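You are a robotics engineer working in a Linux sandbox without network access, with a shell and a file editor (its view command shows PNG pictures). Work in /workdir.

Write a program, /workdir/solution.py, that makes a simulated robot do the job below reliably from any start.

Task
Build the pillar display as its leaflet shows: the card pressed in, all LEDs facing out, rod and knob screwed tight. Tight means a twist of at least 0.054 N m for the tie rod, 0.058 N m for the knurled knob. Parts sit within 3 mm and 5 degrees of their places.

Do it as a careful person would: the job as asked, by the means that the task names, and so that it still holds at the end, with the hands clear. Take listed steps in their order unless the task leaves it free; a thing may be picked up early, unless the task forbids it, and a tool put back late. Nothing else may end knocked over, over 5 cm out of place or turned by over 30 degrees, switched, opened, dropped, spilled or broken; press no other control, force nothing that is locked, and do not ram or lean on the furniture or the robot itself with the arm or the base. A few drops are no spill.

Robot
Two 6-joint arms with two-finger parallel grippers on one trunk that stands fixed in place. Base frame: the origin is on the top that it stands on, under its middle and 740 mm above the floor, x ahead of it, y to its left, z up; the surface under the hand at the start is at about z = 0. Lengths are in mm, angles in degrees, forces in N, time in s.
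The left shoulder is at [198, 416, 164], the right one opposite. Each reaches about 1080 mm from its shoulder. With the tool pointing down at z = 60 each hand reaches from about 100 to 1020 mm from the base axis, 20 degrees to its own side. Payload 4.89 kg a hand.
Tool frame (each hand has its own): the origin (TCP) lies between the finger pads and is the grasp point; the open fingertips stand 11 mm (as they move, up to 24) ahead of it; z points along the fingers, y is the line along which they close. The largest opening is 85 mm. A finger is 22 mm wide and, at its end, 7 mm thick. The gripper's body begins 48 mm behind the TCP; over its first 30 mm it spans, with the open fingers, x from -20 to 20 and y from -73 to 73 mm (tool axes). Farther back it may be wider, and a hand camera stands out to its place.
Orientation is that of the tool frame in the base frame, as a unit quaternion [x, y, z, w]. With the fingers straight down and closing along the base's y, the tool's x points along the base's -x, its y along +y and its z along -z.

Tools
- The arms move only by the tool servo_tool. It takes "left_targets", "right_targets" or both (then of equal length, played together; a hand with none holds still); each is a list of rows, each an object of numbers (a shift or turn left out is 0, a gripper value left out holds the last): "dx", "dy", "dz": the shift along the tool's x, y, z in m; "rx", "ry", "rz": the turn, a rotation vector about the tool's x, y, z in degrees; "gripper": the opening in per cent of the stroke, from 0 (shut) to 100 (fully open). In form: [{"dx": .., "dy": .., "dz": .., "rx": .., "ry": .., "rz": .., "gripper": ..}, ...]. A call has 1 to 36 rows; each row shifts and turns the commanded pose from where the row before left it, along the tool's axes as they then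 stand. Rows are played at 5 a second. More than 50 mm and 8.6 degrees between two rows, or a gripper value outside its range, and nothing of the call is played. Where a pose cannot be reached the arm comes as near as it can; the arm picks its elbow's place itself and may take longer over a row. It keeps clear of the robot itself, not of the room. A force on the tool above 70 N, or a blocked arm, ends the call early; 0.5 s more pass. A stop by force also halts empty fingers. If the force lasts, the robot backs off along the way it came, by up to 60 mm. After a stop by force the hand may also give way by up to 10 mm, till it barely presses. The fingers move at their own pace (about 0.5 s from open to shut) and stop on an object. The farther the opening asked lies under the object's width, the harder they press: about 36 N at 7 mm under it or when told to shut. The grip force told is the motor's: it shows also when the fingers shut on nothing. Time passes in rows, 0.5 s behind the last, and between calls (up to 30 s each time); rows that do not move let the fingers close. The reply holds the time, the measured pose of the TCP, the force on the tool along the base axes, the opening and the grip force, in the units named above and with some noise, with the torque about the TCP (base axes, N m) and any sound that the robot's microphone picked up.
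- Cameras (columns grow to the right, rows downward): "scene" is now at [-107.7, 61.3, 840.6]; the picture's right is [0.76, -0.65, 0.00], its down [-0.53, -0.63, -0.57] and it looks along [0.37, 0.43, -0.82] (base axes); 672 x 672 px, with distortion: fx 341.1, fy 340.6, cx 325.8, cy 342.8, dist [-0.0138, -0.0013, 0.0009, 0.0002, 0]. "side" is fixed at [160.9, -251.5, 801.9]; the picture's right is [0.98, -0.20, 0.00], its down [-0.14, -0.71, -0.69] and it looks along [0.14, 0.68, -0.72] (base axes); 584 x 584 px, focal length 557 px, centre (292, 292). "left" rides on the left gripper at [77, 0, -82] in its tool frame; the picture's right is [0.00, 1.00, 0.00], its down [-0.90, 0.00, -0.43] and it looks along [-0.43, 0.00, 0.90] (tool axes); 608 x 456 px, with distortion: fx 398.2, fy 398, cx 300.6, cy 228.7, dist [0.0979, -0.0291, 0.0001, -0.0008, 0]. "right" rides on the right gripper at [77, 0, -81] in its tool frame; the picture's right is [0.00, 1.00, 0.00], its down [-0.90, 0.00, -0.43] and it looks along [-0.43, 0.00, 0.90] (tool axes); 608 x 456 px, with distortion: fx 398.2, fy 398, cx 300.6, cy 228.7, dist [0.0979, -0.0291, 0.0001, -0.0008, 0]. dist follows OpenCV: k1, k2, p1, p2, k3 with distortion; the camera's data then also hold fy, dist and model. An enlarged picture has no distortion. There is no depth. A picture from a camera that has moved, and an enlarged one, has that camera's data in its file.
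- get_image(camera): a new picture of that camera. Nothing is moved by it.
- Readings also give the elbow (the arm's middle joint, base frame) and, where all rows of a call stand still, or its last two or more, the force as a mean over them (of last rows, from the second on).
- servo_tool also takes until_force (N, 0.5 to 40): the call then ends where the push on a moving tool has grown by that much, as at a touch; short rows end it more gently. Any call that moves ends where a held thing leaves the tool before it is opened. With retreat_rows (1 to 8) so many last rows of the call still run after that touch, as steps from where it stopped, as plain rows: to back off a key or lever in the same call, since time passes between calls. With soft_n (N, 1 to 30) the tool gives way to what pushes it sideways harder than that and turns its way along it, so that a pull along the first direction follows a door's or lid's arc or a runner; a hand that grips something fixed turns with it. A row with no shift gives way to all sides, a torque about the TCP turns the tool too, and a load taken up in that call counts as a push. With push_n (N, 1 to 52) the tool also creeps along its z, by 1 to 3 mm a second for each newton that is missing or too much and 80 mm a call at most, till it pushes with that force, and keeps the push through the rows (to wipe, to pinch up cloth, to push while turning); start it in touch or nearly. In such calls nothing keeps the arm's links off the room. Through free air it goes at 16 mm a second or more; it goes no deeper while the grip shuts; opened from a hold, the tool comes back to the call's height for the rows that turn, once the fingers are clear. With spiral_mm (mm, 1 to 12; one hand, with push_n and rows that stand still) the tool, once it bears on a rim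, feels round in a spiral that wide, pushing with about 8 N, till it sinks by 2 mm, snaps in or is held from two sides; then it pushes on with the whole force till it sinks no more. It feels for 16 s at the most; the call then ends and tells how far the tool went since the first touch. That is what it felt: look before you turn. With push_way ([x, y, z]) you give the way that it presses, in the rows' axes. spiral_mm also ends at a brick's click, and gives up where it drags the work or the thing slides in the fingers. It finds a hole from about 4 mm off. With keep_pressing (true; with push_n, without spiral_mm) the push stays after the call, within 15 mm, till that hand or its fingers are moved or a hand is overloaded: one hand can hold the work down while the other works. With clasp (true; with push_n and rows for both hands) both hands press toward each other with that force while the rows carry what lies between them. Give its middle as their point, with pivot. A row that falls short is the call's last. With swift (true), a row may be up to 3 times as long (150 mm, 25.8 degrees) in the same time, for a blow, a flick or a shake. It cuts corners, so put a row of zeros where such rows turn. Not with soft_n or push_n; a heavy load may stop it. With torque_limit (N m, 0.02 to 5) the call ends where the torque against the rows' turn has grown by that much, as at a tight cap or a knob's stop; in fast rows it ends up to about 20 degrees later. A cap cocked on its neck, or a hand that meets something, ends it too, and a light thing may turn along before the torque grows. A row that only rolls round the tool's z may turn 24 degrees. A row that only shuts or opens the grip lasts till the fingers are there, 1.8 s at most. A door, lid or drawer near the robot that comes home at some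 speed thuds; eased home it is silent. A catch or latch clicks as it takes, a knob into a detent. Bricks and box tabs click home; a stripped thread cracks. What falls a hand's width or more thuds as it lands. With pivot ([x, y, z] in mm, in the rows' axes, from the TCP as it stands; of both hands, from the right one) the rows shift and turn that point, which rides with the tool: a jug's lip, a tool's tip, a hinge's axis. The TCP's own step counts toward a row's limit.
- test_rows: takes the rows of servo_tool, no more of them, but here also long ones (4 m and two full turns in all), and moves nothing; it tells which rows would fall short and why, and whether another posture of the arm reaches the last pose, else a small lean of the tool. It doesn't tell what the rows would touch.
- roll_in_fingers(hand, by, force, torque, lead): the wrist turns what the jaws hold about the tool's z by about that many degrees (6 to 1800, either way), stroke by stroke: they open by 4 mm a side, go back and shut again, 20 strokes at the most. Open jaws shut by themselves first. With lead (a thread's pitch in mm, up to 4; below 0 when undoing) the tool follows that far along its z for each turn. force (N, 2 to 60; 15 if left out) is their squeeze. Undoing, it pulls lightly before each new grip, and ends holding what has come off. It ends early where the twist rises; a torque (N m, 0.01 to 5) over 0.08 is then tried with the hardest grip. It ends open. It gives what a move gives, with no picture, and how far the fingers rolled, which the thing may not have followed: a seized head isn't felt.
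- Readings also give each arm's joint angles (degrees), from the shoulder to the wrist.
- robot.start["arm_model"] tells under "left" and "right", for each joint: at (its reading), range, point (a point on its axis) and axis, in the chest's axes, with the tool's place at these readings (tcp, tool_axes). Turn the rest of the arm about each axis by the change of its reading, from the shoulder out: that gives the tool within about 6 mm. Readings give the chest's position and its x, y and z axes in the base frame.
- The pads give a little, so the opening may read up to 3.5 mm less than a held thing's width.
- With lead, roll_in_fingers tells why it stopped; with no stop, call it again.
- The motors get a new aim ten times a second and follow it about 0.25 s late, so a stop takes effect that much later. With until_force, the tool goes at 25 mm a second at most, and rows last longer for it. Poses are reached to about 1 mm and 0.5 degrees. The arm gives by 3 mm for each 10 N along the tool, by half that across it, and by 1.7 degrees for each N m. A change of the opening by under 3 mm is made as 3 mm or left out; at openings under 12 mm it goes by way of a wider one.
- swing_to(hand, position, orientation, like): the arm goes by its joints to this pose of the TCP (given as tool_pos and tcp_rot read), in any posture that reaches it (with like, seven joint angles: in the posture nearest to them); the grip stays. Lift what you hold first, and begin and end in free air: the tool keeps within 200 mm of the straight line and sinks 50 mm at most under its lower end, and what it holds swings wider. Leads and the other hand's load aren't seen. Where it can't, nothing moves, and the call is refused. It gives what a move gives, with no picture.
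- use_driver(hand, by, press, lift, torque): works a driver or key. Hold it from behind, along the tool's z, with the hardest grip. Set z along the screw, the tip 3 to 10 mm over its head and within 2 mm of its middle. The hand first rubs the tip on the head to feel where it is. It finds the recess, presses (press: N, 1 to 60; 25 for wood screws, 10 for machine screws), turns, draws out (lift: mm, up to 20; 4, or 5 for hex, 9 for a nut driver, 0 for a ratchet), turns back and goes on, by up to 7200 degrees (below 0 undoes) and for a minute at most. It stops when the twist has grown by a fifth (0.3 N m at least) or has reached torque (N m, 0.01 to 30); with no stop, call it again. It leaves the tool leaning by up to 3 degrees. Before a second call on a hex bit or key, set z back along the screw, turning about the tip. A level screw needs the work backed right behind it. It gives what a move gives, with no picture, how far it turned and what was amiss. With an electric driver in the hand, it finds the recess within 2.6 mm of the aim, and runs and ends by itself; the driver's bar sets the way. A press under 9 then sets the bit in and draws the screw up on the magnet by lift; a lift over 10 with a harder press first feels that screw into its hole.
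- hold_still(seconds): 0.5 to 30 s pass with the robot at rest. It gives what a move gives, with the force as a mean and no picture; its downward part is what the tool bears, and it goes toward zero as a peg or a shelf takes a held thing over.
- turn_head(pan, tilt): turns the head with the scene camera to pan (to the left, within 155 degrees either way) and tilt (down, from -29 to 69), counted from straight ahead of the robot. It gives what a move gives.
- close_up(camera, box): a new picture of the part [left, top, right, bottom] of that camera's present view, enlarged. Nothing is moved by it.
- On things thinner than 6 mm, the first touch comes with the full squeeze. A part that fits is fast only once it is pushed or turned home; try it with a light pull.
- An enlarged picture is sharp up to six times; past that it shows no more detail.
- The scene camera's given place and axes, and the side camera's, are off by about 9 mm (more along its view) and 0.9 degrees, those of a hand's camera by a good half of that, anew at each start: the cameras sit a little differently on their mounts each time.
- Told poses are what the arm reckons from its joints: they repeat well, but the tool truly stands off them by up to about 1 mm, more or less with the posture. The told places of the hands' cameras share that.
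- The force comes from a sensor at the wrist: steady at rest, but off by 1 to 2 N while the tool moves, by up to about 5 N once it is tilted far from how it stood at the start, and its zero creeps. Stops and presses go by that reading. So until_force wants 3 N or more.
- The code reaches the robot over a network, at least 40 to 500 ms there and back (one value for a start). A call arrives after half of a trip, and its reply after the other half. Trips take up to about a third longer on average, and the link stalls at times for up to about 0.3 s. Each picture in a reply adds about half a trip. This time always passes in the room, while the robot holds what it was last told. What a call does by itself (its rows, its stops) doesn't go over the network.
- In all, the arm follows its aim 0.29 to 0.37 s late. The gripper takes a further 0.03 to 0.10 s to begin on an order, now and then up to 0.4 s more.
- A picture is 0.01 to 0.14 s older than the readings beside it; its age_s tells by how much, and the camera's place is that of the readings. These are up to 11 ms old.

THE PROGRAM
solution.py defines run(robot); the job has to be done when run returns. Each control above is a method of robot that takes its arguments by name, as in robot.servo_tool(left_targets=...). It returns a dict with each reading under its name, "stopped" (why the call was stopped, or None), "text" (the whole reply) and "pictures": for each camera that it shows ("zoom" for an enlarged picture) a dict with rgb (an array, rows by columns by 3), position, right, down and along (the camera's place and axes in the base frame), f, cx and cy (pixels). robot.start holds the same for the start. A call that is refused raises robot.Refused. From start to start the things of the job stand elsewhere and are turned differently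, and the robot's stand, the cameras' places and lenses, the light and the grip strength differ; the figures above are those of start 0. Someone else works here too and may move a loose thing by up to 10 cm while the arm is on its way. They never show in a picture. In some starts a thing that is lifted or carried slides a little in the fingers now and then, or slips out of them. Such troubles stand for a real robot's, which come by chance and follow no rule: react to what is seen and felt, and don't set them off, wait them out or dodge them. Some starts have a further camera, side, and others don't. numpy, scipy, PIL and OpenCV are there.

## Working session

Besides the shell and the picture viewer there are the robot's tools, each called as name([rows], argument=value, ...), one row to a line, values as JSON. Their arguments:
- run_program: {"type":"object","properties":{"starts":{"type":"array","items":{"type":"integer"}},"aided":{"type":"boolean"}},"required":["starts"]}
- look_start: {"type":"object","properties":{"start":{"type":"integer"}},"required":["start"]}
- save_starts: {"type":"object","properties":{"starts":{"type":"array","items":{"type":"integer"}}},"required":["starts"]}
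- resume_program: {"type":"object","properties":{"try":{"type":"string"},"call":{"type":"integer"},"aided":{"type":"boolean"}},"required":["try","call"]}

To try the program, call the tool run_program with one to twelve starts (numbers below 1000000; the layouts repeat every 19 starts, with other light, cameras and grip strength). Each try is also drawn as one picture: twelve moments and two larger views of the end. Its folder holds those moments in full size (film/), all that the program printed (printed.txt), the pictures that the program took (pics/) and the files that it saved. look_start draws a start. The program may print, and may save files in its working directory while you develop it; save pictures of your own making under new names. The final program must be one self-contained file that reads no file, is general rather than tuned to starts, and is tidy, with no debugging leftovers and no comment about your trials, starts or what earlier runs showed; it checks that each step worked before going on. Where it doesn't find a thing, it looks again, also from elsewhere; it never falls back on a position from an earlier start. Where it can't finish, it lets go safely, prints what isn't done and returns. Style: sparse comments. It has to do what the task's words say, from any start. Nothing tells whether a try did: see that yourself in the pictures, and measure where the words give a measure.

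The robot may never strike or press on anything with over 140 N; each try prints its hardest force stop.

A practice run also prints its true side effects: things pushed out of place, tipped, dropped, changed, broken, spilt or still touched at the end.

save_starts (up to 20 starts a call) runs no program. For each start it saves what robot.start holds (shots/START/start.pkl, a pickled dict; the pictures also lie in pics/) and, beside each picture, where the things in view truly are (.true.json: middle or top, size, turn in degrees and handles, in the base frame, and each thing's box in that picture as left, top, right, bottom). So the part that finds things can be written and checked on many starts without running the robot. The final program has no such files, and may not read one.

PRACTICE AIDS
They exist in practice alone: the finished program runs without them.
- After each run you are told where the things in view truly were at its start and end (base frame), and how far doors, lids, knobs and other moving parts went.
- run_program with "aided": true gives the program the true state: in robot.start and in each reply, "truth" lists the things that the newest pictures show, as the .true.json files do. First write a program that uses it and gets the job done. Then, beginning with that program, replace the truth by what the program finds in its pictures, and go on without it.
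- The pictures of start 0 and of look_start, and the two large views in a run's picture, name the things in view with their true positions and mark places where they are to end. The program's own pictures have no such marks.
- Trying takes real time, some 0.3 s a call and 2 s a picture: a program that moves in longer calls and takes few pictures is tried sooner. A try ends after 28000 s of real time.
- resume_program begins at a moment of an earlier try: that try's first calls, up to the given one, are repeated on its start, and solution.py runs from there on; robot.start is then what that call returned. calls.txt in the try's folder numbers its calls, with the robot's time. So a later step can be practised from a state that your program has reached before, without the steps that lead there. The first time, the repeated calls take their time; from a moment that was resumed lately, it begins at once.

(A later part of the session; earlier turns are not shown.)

```bash
cd /workdir && wc -l src/*.py && cat src/ee_stray.py
```

```text
   258 src/a_shapes.py
   233 src/b_arm.py
   329 src/c_plan.py
   208 src/d_view.py
   184 src/e_find.py
   411 src/ee_stray.py
   308 src/f_rig.py
   398 src/g_sight.py
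   494 src/h_job.py
  2823 total


# ---------------------------------------------------------------- finding a part that has fallen

# Long edges by which a part is hooked onto a line in space.
GUIDES = {
    'card': [((20, 0, 7), (20, 0, 59)), ((-20, 0, 59), (20, 0, 59))],
    'rod': [((r, 0, 7), (r, 0, 123)) for r in (3, 7, 12)],
    'post': [((7.5, y, 2), (7.5, y, 139)) for y in (7.5, 2.1)],
    'module': [((x, y, z), (x, y, 120 - z)) for x, y, z in ((29.4, -6.5, 0), (33, 0, 1.3), (24.5, 6.5, 2))]
    + [((-29.4, -6.5, 120), (29.4, -6.5, 120)), ((-24.5, 6.5, 118), (24.5, 6.5, 118))],
    'cap': [((49.5, -49.5, z), (49.5, 49.5, z)) for z in (0, 12)],
}
# Colours on a part: where they are, and on which face along y (0 for any).
MARKS = {
    'card': [('blue', lattice((-16.5, 16.5), (0,), (14, 35, 55)), 0), ('blue', lattice((0,), (0,), (18, 27)), 0),
             ('brass', lattice((-8, 8), (0,), (3.5,)), 0), ('light', lattice((-7, 7), (0,), (43,)), 0)],
    'rod': [('brass', lattice((0,), (0,), range(12, 120, 15)), 0),
            ('grey', lattice((0,), (0,), range(132, 155, 5)), 0)],
    'post': [],
    'module': [('green', lattice((-20, 0, 20), (6.5,), (6, 33, 60, 87, 114)), 1),
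               ('grey', lattice((-24, 0, 24), (-6.5,), (6, 33, 60, 87, 114)), -1)],
    'cap': [('red', lattice((-42, 0, 42), (-42, 42), (6,)), 0)],
    'knob': [],
}
# The things that may show each colour.
WEARERS = {'grey': tuple(SHAPES), 'red': ('cap', 'rod'), 'blue': ('card',), 'green': ('module',),
           'brass': ('card', 'rod')}


def placed(poses, points):
    return np.einsum('nij,kj->nki', poses[:, :3, :3], points) + poses[:, None, :3, 3]


def segments(view):
    """The straight edges in a picture, each as the rays to its two ends."""
    r, g, b = np.log(np.float32(view.rgb) + 15).transpose(2, 0, 1)
    images = (33 * (r + g + b) - 290, 128 + 110 * (r - g), 128 + 110 * (b - g))
    found = [cv2.createLineSegmentDetector().detect(np.clip(image, 0, 255).astype(np.uint8))[0] for image in images]
    uv = np.concatenate([f.reshape(-1, 2, 2) for f in found if f is not None] or [np.zeros((0, 2, 2))])
    return view.rays(uv[norm(uv[:, 1] - uv[:, 0]) > 16])


def frame_on(a, b):
    """A frame midway between two points, with z along them."""
    T, z = shift(*(a + b) / 2), unit(b - a)
    x = unit(np.cross(z, (0.13, 0.57, 0.81)))
    T[:3, :3] = np.c_[x, np.cross(z, x), z]
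    return T


def hooked(kind, line):
    """Poses of a part that lay one of its long edges along the line."""
    rolls, poses = np.array([turn(z=a) for a in range(0, 360, 5 if kind in ('card', 'module', 'cap') else 20)]), []
    for guide in np.array(GUIDES[kind], float):
        spare = (norm(guide[1] - guide[0]) - norm(line[1] - line[0])) / 2
        for ends, along in itertools.product((line, line[::-1]), (0,) if spare < 3 else (-spare, spare)):
            poses += [frame_on(*ends) @ shift(z=along) @ rolls @ inv(frame_on(*guide))] if spare > -6 else []
    return np.concatenate(poses or [np.zeros((0, 4, 4))])


def covered(view, solids, margin=0.0):
    """The pixels that the boxes of some solids cover."""
    mask = np.zeros(view.rgb.shape[:2], np.uint8)
    for T, boxes in solids:
        for b in boxes + [[-margin], [margin]]:
            uv = np.clip(view.project(apply(T, lattice(*b.T))), -9000, 9000)
            cv2.fillConvexPoly(mask, cv2.convexHull(uv.astype(np.int32)), 1)
    return mask > 0


def oddness(view, things, screens):
    """How far each pixel has a colour that neither the mat nor anything known in that direction has."""
    odd = sum(colours(view)[colour] * ~covered(view, [t.solid for t in things if t.kind in kinds], 3)
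              for colour, kinds in WEARERS.items())
    rows, columns = (np.linspace(6, n - 8, n // 8) for n in odd.shape)
    rays, eye = view.rays(lattice(rows, columns, (0,))[:, 1::-1]), view.T[:3, 3]
    clear = view.visible(eye - rays * eye[2] / np.minimum(rays[:, 2:], -0.1), screens).reshape(len(rows), -1)
    return np.minimum(odd, 1) * cv2.resize(cv2.erode(np.float32(clear), np.ones((3, 3))), odd.shape[::-1])


def odd_dark(view, things):
    """How dark each pixel is, leaving out what is known to be dark."""
    dark = colours(view)['dark']
    known = np.zeros(dark.shape, bool)
    for thing in sorted(things, key=lambda t: t.corners()[:, 2].max()):
        known[covered(view, [(thing.T, thing.shape.bounds[None])])] = thing.kind in ('base', 'module', 'post')
    return dark * ~known


def without_leds(view, point):
    """The view with the bright dots of a module near the point wiped out."""
    size = 2 * round(0.9 * view.f / norm(view.T[:3, 3] - point)) + 1
    rgb = cv2.morphologyEx(view.rgb, cv2.MORPH_OPEN, np.ones((size, size)))
    return View(rgb, view.f, view.centre, view.told, view.arm, view.screens, view.balls)


def hole_shows(views, T):
    """Above 0 if the knob's end at the origin of T shows the black of its thread, below 0 if it is seen to be plain."""
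    points, total = apply(T, [(0, 0, 0)] + [a for a, _ in circle(7.5, 0)]), 0.0
    for view in views:
        facing = unit(view.T[:3, 3] - T[:3, 3]) @ -T[:3, 2]
        if facing > 0.1 and view.visible(points, []).all():
            middle, *ring = np.log(view.colour(points).mean(1))
            total += facing * np.clip(np.median(ring) - middle - 0.25, -0.25, 0.25)
    return total


def thread_shows(views, T, screens):
    """How plainly the long thread of the rod at pose T stands out from what is on both sides of it."""
    points, total = apply(T, lattice((0,), (0,), range(135, 155, 2))), 0.0
    for view in views:
        aside = 5.5 * unit(np.cross(T[:3, 2], points[0] - view.T[:3, 3]))
        middle, left, right = (np.log(view.colour(points + side * aside)) for side in (0, 1, -1))
        contrast = np.minimum(norm(middle - left), norm(middle - right))
        total += (np.minimum(contrast, 0.3) * view.visible(points, screens)).mean()
    return total


class Hunt:
    """The search for a part round a place, in pictures from several sides."""

    def __init__(self, views, part, place, things, screens):
        self.part, self.kind, self.shape, self.place, self.things = part, part.kind, part.shape, place, things
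        self.views = [without_leds(view, (*place, 10)) for view in views] if part.kind == 'module' else views
        self.odd = [odd_dark(v, things) if part.kind == 'knob' else oddness(v, things, screens) for v in self.views]
        self.screens = [(t.T, t.shape.screens) for t in things]

    def distances(self, points):
        return np.min([box_distances(points, *t.solid) for t in self.things], 0)

    def edge_strength(self, points, tangents, blur):
        """How clearly edges through the points show, on the whole, in the views that take them in."""
        total = count = 0
        for view in self.views:
            uv = view.project(points)
            normals = unit(view.project(points + tangents) - uv)[..., ::-1] * (-1, 1)
            total, count = total + view.strength(uv, normals, blur) * view.inside(uv), count + view.inside(uv)
        return (total / (count + 0.5)).mean(-1)

    def lines(self):
        """Straight edges in space, each from a pair of pictures, that are short enough to be the part's."""
        rays, lines, longest = [segments(view) for view in self.views], [], np.ptp(self.shape.bounds, axis=0).max()
        for i, j in itertools.combinations(range(len(rays)), 2):
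            a, b = self.views[i].T[:3, 3], self.views[j].T[:3, 3]
            planes = [unit(np.cross(rays[k][:, 0], rays[k][:, 1])) for k in (i, j)]
            p, q = np.nonzero(np.abs(planes[0] @ planes[1].T) < 0.98)
            ends = np.concatenate([
                eye + r * (((other - eye) @ n.T)[:, None] / (np.einsum('nkj,nj->nk', r, n) + 1e-12))[..., None]
                for eye, other, r, n in ((a, b, rays[i][p], planes[1][q]), (b, a, rays[j][q], planes[0][p]))], 1)
            along = np.einsum('nkj,nj->nk', ends, unit(ends[:, 1] - ends[:, 0]))
            shared = np.minimum(along[:, 1], along[:, 2:].max(1)) - np.maximum(along[:, 0], along[:, 2:].min(1))
            ends, length = np.take_along_axis(ends, along.argsort(1)[:, [0, 3], None], 1), np.ptp(along, axis=1)
            lines.append(ends[(shared > 0.5 * length) & (length > 25) & (length < longest + 8)
                              & (ends[..., 2].min(1) > -5) & (ends[..., 2].max(1) < 230)
                              & (norm(ends.mean(1)[:, :2] - self.place) < 330)])
        return np.concatenate(lines)

    def odd_lines(self, count=50):
        """The clearest lines that belong to none of the things."""
        lines, chosen = self.lines(), []
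        if not len(lines):
            return []
        points = lines[:, :1] + np.linspace(0.05, 0.95, 10)[:, None] * (lines[:, 1:] - lines[:, :1])
        score = self.edge_strength(points, unit(lines[:, 1:] - lines[:, :1]), 1.25)
        score *= np.sqrt(norm(lines[:, 1] - lines[:, 0])) * (self.distances(points) > 1.5).mean(1) ** 2
        for view, odd in zip(self.views, self.odd):
            own = np.max([colours(view)[mark[0]] for mark in MARKS[self.kind]] or [odd * 0 + 1], 0) * (0.6 + 0.4 * odd)
            uv, own = view.project(points), cv2.dilate(own, np.ones((7, 7)))
            score *= 0.5 + 0.5 * np.where(view.inside(uv), view.sample(own, uv), 0.6).mean(1)
        while len(chosen) < count and score.any():
            chosen.append(lines[score.argmax()])
            score[np.minimum(norm(lines - chosen[-1]).max(1), norm(lines - chosen[-1][::-1]).max(1)) < 4] = 0
        return chosen

    def knob_outline(self, poses, margin):
        """For each pose, how well the knob's outline parts dark from what is not, from 0 to 1."""
        radius, half = 13.6, 8.5
        axis, middle = poses[:, None, :3, 2], placed(poses, [(0, 0, half)])
        angles, total, count = np.radians(np.arange(0, 360, 20)), 0, 0
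        for view, dark in zip(self.views, self.odd):
            out = unit(np.cross(unit(middle - view.T[:3, 3]), np.c_[np.cos(angles), np.sin(angles)] @ view.T[:3, :2].T))
            along = (out * axis).sum(-1, keepdims=True)
            rim = middle + half * np.tanh(4 * along) * axis + radius * unit(out - along * axis)
            inner, outer, core = (view.sample(dark, view.project(points))
                                  for points in (rim - margin * out, rim + margin * out, (rim + middle) / 2))
            seen = view.visible(middle[:, 0], self.screens)
            total, count = total + seen * np.maximum(inner - outer, 0).mean(1) * core.mean(1), count + seen
        return total / (count + 0.5)

    def knob_poses(self, count=5):
        """Likely poses of the knob, standing or lying, on the table and on top of the things."""
        def poses_at(spots, yaws):
            ways = [np.eye(4)] + [flat(0, 0, a, 13.6) @ turn(y=90) @ shift(z=-8.5) for a in yaws]
            poses = np.repeat(np.array(ways)[None], len(spots), 0)
            poses[..., :3, 3] += spots[:, None]
            return poses.reshape(-1, 4, 4)
        spots = lattice(*[np.arange(c - 300, c + 300, 4) for c in self.place], (0,))
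        for thing in self.things:
            for low, high in thing.shape.boxes:
                over = (np.abs(apply(inv(thing.T), spots) - (low + high) / 2) < (high - low) / 2)[:, :2].all(1)
                spots = np.r_[spots, spots[over] * (1, 1, 0) * (spots[over, 2:] == 0) + (thing.T[2, 3] + high[2]) * UP]
        dark = sum(view.sample(odd, view.project(spots + 10 * UP)) for view, odd in zip(self.views, self.odd))
        spots, found = spots[dark > 1.3], []
        if len(spots):
            score = self.knob_outline(poses_at(spots, (0, 60, 120)), 3.5).reshape(len(spots), -1).max(1)
            while len(found) < count and score.any():
                spot = spots[score.argmax()]
                poses = poses_at(spot + lattice(range(-5, 6), range(-5, 6), (0,)), range(0, 180, 15))
                found.append(poses[self.knob_outline(poses, 1.5).argmax()])
                score[norm(spots - spot) < 12] = 0
        return found

    def colour_score(self, poses, screens=None):
        """How far the part at each pose shows its colours where the screens don't hide it, from 0 to 1."""
        total, count = np.full(len(poses), 0.5 if MARKS[self.kind] else 1), np.ones(len(poses))
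        for view, (colour, points, face) in itertools.product(self.views, MARKS[self.kind]):
            points = placed(poses, points)
            uv = view.project(points)
            facing = face * (unit(view.T[:3, 3] - poses[:, :3, 3]) * poses[:, :3, 1]).sum(1) >= 0.3 * abs(face)
            seen = view.inside(uv) & facing[:, None]
            if screens:
                seen &= view.visible(points.reshape(-1, 3), screens).reshape(seen.shape)
            total, count = total + (view.sample(colours(view)[colour], uv) * seen).sum(1), count + seen.sum(1)
        return total / count

    def outline_score(self, T):
        """How far the part's outline at a pose holds something odd and no mat, with nothing odd round it."""
        sums = np.zeros((2, 3))
        for view, odd in zip(self.views, self.odd):
            band = covered(view, [(T, self.shape.boxes)], 5) & ~covered(view, [(T, self.shape.boxes)], 1.5)
            found = [(mask.sum() + 20, odd[mask].sum(), colours(view)['mat'][mask].sum())
                     for mask in (covered(view, [(T, self.shape.screens)]), band)]
            sums += np.array(found) * (norm(view.T[:3, 3] - T[:3, 3]) / view.f) ** 2
        (within, mat), (around, _) = sums[:, 1:] / sums[:, :1]
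        mirrors = self.kind == 'post' or self.kind == 'module' and abs(T[2, 2]) > 0.95
        filled = 0.5 + 0.5 * ramp(within, 0.02, 0.1 if mirrors else 0.2)
        return filled * ((1 - around) * (1 if mirrors else 1 - mat)) ** 1.5

    def resting(self, poses):
        """Which poses are borne by the table or a thing, and sunk into neither."""
        low, high = self.shape.bounds
        good = placed(poses, np.concatenate([lattice(*b.T) for b in self.shape.screens]))[..., 2].min(1) > -5
        core = placed(poses[good], lattice((0,), (0,), np.linspace(0.3, 0.7, 3) * high[2]))
        skin = placed(poses[good], lattice(*np.linspace(low, high, 3).T))
        good[good] = (self.distances(core).max(1) > 0) & (np.minimum(self.distances(skin), skin[..., 2]).min(1) < 7)
        return good

    def likely_poses(self, count=24):
        """Poses that lay the part's edges along odd lines, the likeliest first."""
        poses = np.concatenate([hooked(self.kind, line) for line in self.odd_lines()] + [np.zeros((0, 4, 4))])
        poses, chosen = poses[self.resting(poses)], []
        if not len(poses):
            return []
        score = self.colour_score(poses)
        poses, score = poses[score >= 0.6 * score.max()], score[score >= 0.6 * score.max()]
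        edges = [(a, b, round(norm(b - a) / 14 + 0.3)) for a, b in self.shape.edges]
        spots = np.array([(a + (b - a) * (k + 0.5) / n, unit(b - a)) for a, b, n in edges for k in range(n)])
        if len(spots):
            score *= np.concatenate([
                self.edge_strength(placed(some, spots[:, 0]), placed(some, spots[:, 1]) - some[:, None, :3, 3], 1.5)
                for some in np.array_split(poses, len(poses) // 2000 + 1)])
        back = self.shape.bounds[1, 1] * (self.kind == 'module')
        marks = placed(poses, lattice((0,), (back,), (0, self.shape.height)))
        while len(chosen) < count and score.any():
            chosen.append(poses[score.argmax()])
            score[norm(marks - marks[score.argmax()]).max(1) < 6] = 0
        return chosen

    def fitted(self, T, sigma, stages):
        """Fits the part near pose T to all the views; gives how well it shows, from 0 to 1, and the pose."""
        ghost = Thing(self.kind, T)
        for reaches in stages:
            middle = ghost.T @ shift(z=self.shape.height / 2)
            frame = middle if sigma[2] else shift(*middle[:3, 3])
            matches = [Match(view, [ghost], frame, self.things) for view in self.views]
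            refine(matches, sigma, reaches)
            ghost.local = max(matches, key=lambda m: len(m.points)).change @ ghost.T
        T, support = ghost.T, sum(m.fits.sum() for m in matches) / (sum(len(m.fits) for m in matches) + 30)
        if self.kind == 'rod':
            T = max((T, T @ shift(z=130.1) @ turn(y=180)), key=lambda way: thread_shows(self.views, way, self.screens))
        if self.kind == 'knob':
            score = 0.85 * self.knob_outline(T[None], 1.5)[0] + 0.3 * support
            T = max((T, T @ end_for_end(ghost)), key=lambda way: hole_shows(self.views, way))
        else:
            score = support * (0.4 + 0.6 * self.colour_score(T[None], self.screens)[0]) * self.outline_score(T)
        return score * self.resting(T[None])[0], T

    def settle(self, T, rough=True):
        """The best fit near pose T; a part that seems to lie nearly flat on the table most likely lies quite flat."""
        stages = ((4, 3, 2), (1.8, 1.0, 0.6))
        if self.kind == 'knob':
            return self.fitted(T, (1, 1, 1, 1, 1, 0), stages[1:])
        score, T = self.fitted(T, (4, 4, 4, 4, 4, 0 if self.shape.rounds else 8), stages[not rough:])
        laid = laid_flat(self.part, T)
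        if misfit(Thing(self.kind, T), laid) < 6:
            flat_score, laid = self.fitted(laid, (3, 3, 0, 0, 0, 3), stages[not rough:])
            if flat_score > 0.8 * score:
                return max(score, flat_score), laid
        return score, T

    def candidates(self, seeds):
        """The poses in which the views may show the part, as (score, pose), the best first."""
        poses = list(seeds) + (self.knob_poses() if self.kind == 'knob' else self.likely_poses())
        return sorted(map(self.settle, poses), key=lambda f: -f[0])


def steps_explained(view, part, poses):
    """For each pose, how well the corners of a part seen edge-on account for the steps along its layers."""
    rows, score, card = np.arange(3, len(view.rgb) - 3, 0.5), 0, part.kind == 'card'
    for (low, high), weight in zip(part.shape.boxes[::1 + card], (0.2, 0.1, 0.1)):
        depths = (0.12, 0.88) if card and high[1] > 2 else (0.3, 0.5, 0.7)
        corners = [lattice((low[0], high[0]), (low[1] + d * (high - low)[1],), (high[2], low[2])) for d in depths]
        at = view.project(placed(np.r_[poses, part.T[None]], np.mean(corners, 0)))[..., 1]
        first, last = at.min(1, keepdims=True), at.max(1, keepdims=True)
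        shown = (at == first) | (at == last) | (True, False, True, False)
        lines = [view.project(apply(part.T, points))[shown[-1]] for points in corners]
        uv = np.array([np.c_[np.interp(rows, *line[line[:, 1].argsort()].T[::-1]), rows] for line in lines])
        colour = np.log(view.sample(view.smooth, uv).mean(0) + 15)
        step = np.pad(ramp(norm(colour[8:] - colour[:-8]), 0.1, 0.6), 4)
        near = np.interp(at, rows, cv2.dilate(step[None], np.ones((1, 21)))[0], 0, 0)
        marks = np.searchsorted(rows, np.sort(np.where(shown, at, first), 1))
        greatest = np.maximum.accumulate(np.triu(np.tile(step, (len(rows), 1))), 1)
        plain = greatest[np.minimum(marks[:, :-1] + 24, len(rows) - 1), np.maximum(marks[:, 1:] - 24, 0)].max(1)
        score += weight * ((near * shown).sum(1) - 1.3 * plain)
        if card and high[1] < 2:
            blue = np.cumsum(view.sample(cv2.dilate(colours(view)['blue'], np.ones((1, 21))), uv).mean(0))
            within = np.interp(last + 2, rows, blue) - np.interp(first - 2, rows, blue)
            score -= np.minimum((blue[-1] - within[:, 0]) / 60, 0.6)
    return score[:-1]


def pad_frame(arm):
    """An upright frame between the pads, with y along the line on which they close."""
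    frame = arm.T @ shift(z=PAD)
    frame[:3, 0] = unit(np.cross(frame[:3, 1], UP))
    frame[:3, 2] = np.cross(frame[:3, 0], frame[:3, 1])
    return frame


def swings(frame, moves):
    """The motions for moves between the pads, each given as shifts along x and z and a swing."""
    motions = np.tile(np.eye(4), (len(moves), 1, 1))
    motions[:, :3, :3] = Rotation.from_euler('y', moves[:, 2:], degrees=True).as_matrix()
    motions[:, (0, 2), 3] = moves[:, :2]
    return frame @ motions @ inv(frame)


def unlikeliness(moves, arm, firm):
    """A part swings far only if it has slid or has been pressed on something."""
    aside, slide, swing = np.abs(moves.T)
    odd = 0.02 * swing ** 2 / (2 + slide + arm.slid) + 0.08 * (aside / (1 + 0.1 * swing)) ** 2
    if arm.pressed:
        return 0.2 * np.log1p(odd / 0.2) + 0.002 * slide
    return odd + firm * (0.002 * slide - 0.03 * (slide < 1.1) * (swing < 0.7))


def hanging(views, part, arm):
    """The pose of a held part that best fits the pictures, if it may have slid down and swung between the pads."""
    before, frame = part.T, pad_frame(arm)
    tips = apply(arm.T, lattice((-11, 11), (0,), (fingertip(arm.opening),)))
    least, most = -5, part.corners()[:, 2].max() - tips[:, 2].min()
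    if part.kind == 'rod':
        least, most = (most - 36, most) if arm.opening < 9 else (least, most - 33)
    firm, found = abs(arm.opening - arm.gripped) < 0.8, []
    edge_on = part.kind in ('card', 'module') and arm.opening < 30
    tall = part.shape.height > 100 or edge_on  # else a swing does not show
    for view in views:
        view.told = views[-1].told
    anchors = [(0, -slide, 0) for slide in np.arange(least, max(most, 1) + 2, 6.0)]
    if edge_on and arm.pressed:
        moves = lattice(range(-6, 7), np.arange(-most, 10, 0.75), range(-45, 46))
        score = np.mean([steps_explained(view, part, swings(frame, moves) @ before) for view in views], 0)
        score -= unlikeliness(moves, arm, firm)
        for _ in range(6):
            anchors.append(moves[score.argmax()])
            score[(np.abs(moves - anchors[-1]) < (1.5, 3, 8)).all(1)] = -np.inf
    grid = lattice((0,), np.arange(-3, 3, 0.5), 0.4 * np.arange(-25 * tall, 25 * tall + 1))
    for anchor in np.array(anchors):
        ghost = Thing(part.kind, swings(frame, anchor[None])[0] @ before)
        matches = [m for m in (Match(view, [ghost], frame) for view in views) if len(m.points) >= 5]
        if firm and (part.kind != 'module' or anchor[1] > -8):
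            refine(matches, (0, 1, 0, 0.7, 0, 1), (1.2, 0.6))
        else:
            refine(matches, (0, 1, 0, 2, 0, 2), (2.5, 1.2, 0.6))
        poses, score = swings(frame, anchor + grid) @ before, -unlikeliness(anchor + grid, arm, firm)
        for m in matches:
            shifted = Thing(part.kind, m.change @ ghost.T)
            uv = m.view.project(placed(m.change @ poses, apply(inv(ghost.T) @ frame, m.points)))
            strength, crossing = m.view.strength(uv, m.normals(), 1.25), np.abs(m.tangents[:, 1]) > 0.7
            fit = strength[:, crossing].sum(1) / (crossing.sum() + 3) + 0.7 * strength[:, ~crossing].mean(1)
            score += (fit + (steps_explained(m.view, shifted, m.change @ poses) if edge_on else 0)) / len(matches)
        found += [(score.max(), poses[score.argmax()])] if matches else []
    ghost = Thing(part.kind, max(found, key=lambda f: f[0], default=(0, before))[1])
    matches = [Match(view, [ghost], frame, along=frame[:3, 1]) for view in views]
    refine(matches, (0.4 * tall, 0, 1, 0, 0.5 * tall, 0), (1.2, 0.6))
    return matches[-1].change @ ghost.T


def swung(view, part, arm):
    """The pose of the held cap, which may swing far between the pads."""
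    frame, found = pad_frame(arm), []
    for slide, swing in itertools.product((0, 6, 12), sorted(range(-36, 37, 6), key=abs)):
        ghost = Thing(part.kind, frame @ shift(z=-slide) @ turn(y=swing) @ inv(frame) @ part.T)
        for sigma, reaches in ((3, (4, 2.5, 1.2)), (0.5, (1.2, 0.6)))[not found:]:
            match = Match(view, [ghost], frame).refine((sigma, 1, sigma, 0.7, sigma, 1), reaches)
            ghost.local = match.change @ ghost.T
        found.append((match.support() + 0.17 * (not found), ghost.T))
        if found[-1][0] > 0.8:
            break
    return max(found, key=lambda f: f[0])[1]
```

```bash
cd /workdir && cat /tmp/new_h.py; echo ------; cat /tmp/c7.py; echo -----; cat /tmp/c5.py
```

```text
import os; NOLED=os.environ.get('L')=='1'
def steps_explained(view, part, poses):
    """For each pose, how well the corners of a part seen edge-on account for the steps along its layers."""
    rows, score, card = np.arange(3, len(view.rgb) - 3, 0.5), 0, part.kind == 'card'
    for (low, high), weight in zip(part.shape.boxes[::1 + card], (0.2, 0.1, 0.1)):
        depths = (0.12, 0.88) if card and high[1] > 2 else (0.3, 0.5, 0.7)
        corners = [lattice((low[0], high[0]), (low[1] + d * (high - low)[1],), (high[2], low[2])) for d in depths]
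        at = view.project(placed(np.r_[poses, part.T[None]], np.mean(corners, 0)))[..., 1]
        first, last = at.min(1, keepdims=True), at.max(1, keepdims=True)
        shown = (at == first) | (at == last) | (True, False, True, False)
        lines = [view.project(apply(part.T, points))[shown[-1]] for points in corners]
        uv = np.array([np.c_[np.interp(rows, *line[line[:, 1].argsort()].T[::-1]), rows] for line in lines])
        colour = np.log(view.sample(view.smooth, uv).mean(0) + 15)
        step = np.pad(ramp(norm(colour[8:] - colour[:-8]), 0.1, 0.6), 4)
        near = np.interp(at, rows, cv2.dilate(step[None], np.ones((1, 21)))[0], 0, 0)
        marks = np.searchsorted(rows, np.sort(np.where(shown, at, first), 1))
        greatest = np.maximum.accumulate(np.triu(np.tile(step, (len(rows), 1))), 1)
        plain = greatest[np.minimum(marks[:, :-1] + 24, len(rows) - 1), np.maximum(marks[:, 1:] - 24, 0)].max(1)
        score += weight * ((near * shown).sum(1) - 1.3 * plain)
        if card and high[1] < 2:
            blue = np.cumsum(view.sample(cv2.dilate(colours(view)['blue'], np.ones((1, 21))), uv).mean(0))
            within = np.interp(last + 2, rows, blue) - np.interp(first - 2, rows, blue)
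            score -= np.minimum((blue[-1] - within[:, 0]) / 60, 0.6)
    return score[:-1]


def swings(frame, moves):
    """The motions for moves between the pads, each given as shifts along x and z and a swing."""
    motions = np.tile(np.eye(4), (len(moves), 1, 1))
    motions[:, :3, :3] = Rotation.from_euler('y', moves[:, 2:], degrees=True).as_matrix()
    motions[:, (0, 2), 3] = moves[:, :2]
    return frame @ motions @ inv(frame)


def unlikeliness(moves, arm, firm):
    aside, slide, swing = np.abs(moves.T)
    odd = 0.02 * swing ** 2 / (2 + slide + arm.slid) + 0.08 * (aside / (1 + 0.1 * swing)) ** 2
    if arm.pressed:
        return 0.2 * np.log1p(odd / 0.2) + 0.002 * slide
    return odd + firm * (0.002 * slide - 0.03 * (slide < 1.1) * (swing < 0.7))


def hanging(views, part, arm, show=False):
    """The pose of a held part that best fits the pictures, if it may have slid down and swung between the pads."""
    before, frame = part.T, pad_frame(arm)
    tips = apply(arm.T, lattice((-11, 11), (0,), (fingertip(arm.opening),)))
    least, most = -5, part.corners()[:, 2].max() - tips[:, 2].min()
    if part.kind == 'rod':
        least, most = (most - 36, most) if arm.opening < 9 else (least, most - 33)
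    firm, found = abs(arm.opening - arm.gripped) < 0.8, []
    edge_on = part.kind in ('card', 'module') and arm.opening < 30
    tall = part.shape.height > 100 or edge_on  # else a swing does not show
    for view in views:
        view.told = views[-1].told
    anchors = [(0, -slide, 0) for slide in np.arange(least, max(most, 1) + 2, 6.0)]
    if edge_on and arm.pressed:
        moves = lattice(range(-6, 7), np.arange(-most, 10, 0.75), range(-45, 46))
        score = np.mean([steps_explained(view, part, swings(frame, moves) @ before) for view in views], 0)
        score -= unlikeliness(moves, arm, firm)
        for _ in range(6):
            anchors.append(moves[score.argmax()])
            score[(np.abs(moves - anchors[-1]) < (1.5, 3, 8)).all(1)] = -np.inf
    elif tall and arm.pressed:
        anchors += [(0, z, a) for _, z, _ in anchors for a in (-36, -18, 18, 36)]
    if part.kind == 'module' and not edge_on and NOLED:
        views = [without_leds(view, frame[:3, 3]) for view in views]
    grid = lattice((0,), np.arange(-3, 3, 0.5), 0.4 * np.arange(-25 * tall, 25 * tall + 1))
    for anchor in np.array(anchors):
        ghost = Thing(part.kind, swings(frame, anchor[None])[0] @ before)
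        matches = [m for m in (Match(view, [ghost], frame) for view in views) if len(m.points) >= 5]
        if firm and (part.kind != 'module' or anchor[1] > -8):
            refine(matches, (0, 1, 0, 0.7, 0, 1), (1.2, 0.6))
        else:
            refine(matches, (0, 1, 0, 2, 0, 2), (2.5, 1.2, 0.6))
        poses, score = swings(frame, anchor + grid) @ before, -unlikeliness(anchor + grid, arm, firm)
        for m in matches:
            shifted = Thing(part.kind, m.change @ ghost.T)
            uv = m.view.project(placed(m.change @ poses, apply(inv(ghost.T) @ frame, m.points)))
            strength, crossing = m.view.strength(uv, m.normals(), 1.25), np.abs(m.tangents[:, 1]) > 0.7
            fit = strength[:, crossing].sum(1) / (crossing.sum() + 3) + 0.7 * strength[:, ~crossing].mean(1)
            score += (fit + (steps_explained(m.view, shifted, m.change @ poses) if edge_on else 0)) / len(matches)
        found += [(score.max(), poses[score.argmax()])] if matches else []
        if show: print('   ',anchor,(anchor+grid)[score.argmax()],f'{score.max():.2f}')
    ghost = Thing(part.kind, max(found, key=lambda f: f[0], default=(0, before))[1])
    matches = [Match(view, [ghost], frame, along=frame[:3, 1]) for view in views]
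    refine(matches, (0.4 * tall, 0, 1, 0, 0.5 * tall, 0), (1.2, 0.6))
    return matches[-1].change @ ghost.T
------
import sys,os; sys.path.insert(0,'/workdir/dev')
from hand6 import *
exec(open('/tmp/new_h.py').read())
kind=sys.argv[1]
for run,n,views,part,arm,T,true,aided in samples(kind,('03[4-9]','04','05')):
    if arm.opening<30 or run=='057_start145' and n>69: continue
    arm.slid=0; arm.pressed=True; t0=time.time()
    got=hanging(views,part,arm); f=pad_frame(arm)
    mid=part.shape.bounds.mean(0)
    e=(true-apply(got,mid))@got[:3,:3]; eo=(true-apply(T,mid))@T[:3,:3]
    print(run,n,len(views),untwist(inv(f)@got@inv(part.T)@f)[[0,2,4]],'logged',untwist(inv(f)@T@inv(part.T)@f)[[0,2,4]], f'err {e} was {eo}' if aided else '',f'{time.time()-t0:.1f}',flush=True)
-----
import sys,os; sys.path.insert(0,'/workdir/dev')
from hand6 import *
old_h=hanging
exec(open('/tmp/new_h.py').read().replace('steps_explained','steps2'))
kind=sys.argv[1]; pats=sys.argv[2].split(',') if len(sys.argv)>2 else ('03[2-9]','04','05')
N=0; E=[]; t0=time.time()
for run,n,views,part,arm,T,true,aided in samples(kind,pats):
    arm.slid=0; arm.pressed=os.environ.get('P')=='1'
    c=f'/tmp/oldh_{run}_{n}.npy'
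    if not os.path.exists(c): np.save(c,old_h(views,part,arm))
    T=np.load(c)
    got=hanging(views,part,arm); f=pad_frame(arm); N+=1
    mid=part.shape.bounds.mean(0)
    e=(true-apply(got,mid))@got[:3,:3]; eo=(true-apply(T,mid))@T[:3,:3]
    if aided: E.append(np.r_[e,eo])
    d=untwist(inv(f)@got@inv(T)@f)[[0,2,4]]
    if np.abs(d).max()>1.5 and not (arm.pressed and kind=='card' and run[4:] in ('start105','start131')): print(run,n,len(views),untwist(inv(f)@got@inv(part.T)@f)[[0,2,4]],'old',untwist(inv(f)@T@inv(part.T)@f)[[0,2,4]], f'err {e[[0,2]]} was {eo[[0,2]]}' if aided else '',flush=True)
print(kind,N,len(E),f'{(time.time()-t0)/N:.2f}s',np.sqrt(np.mean(np.square(E),0)) if E else '')
```

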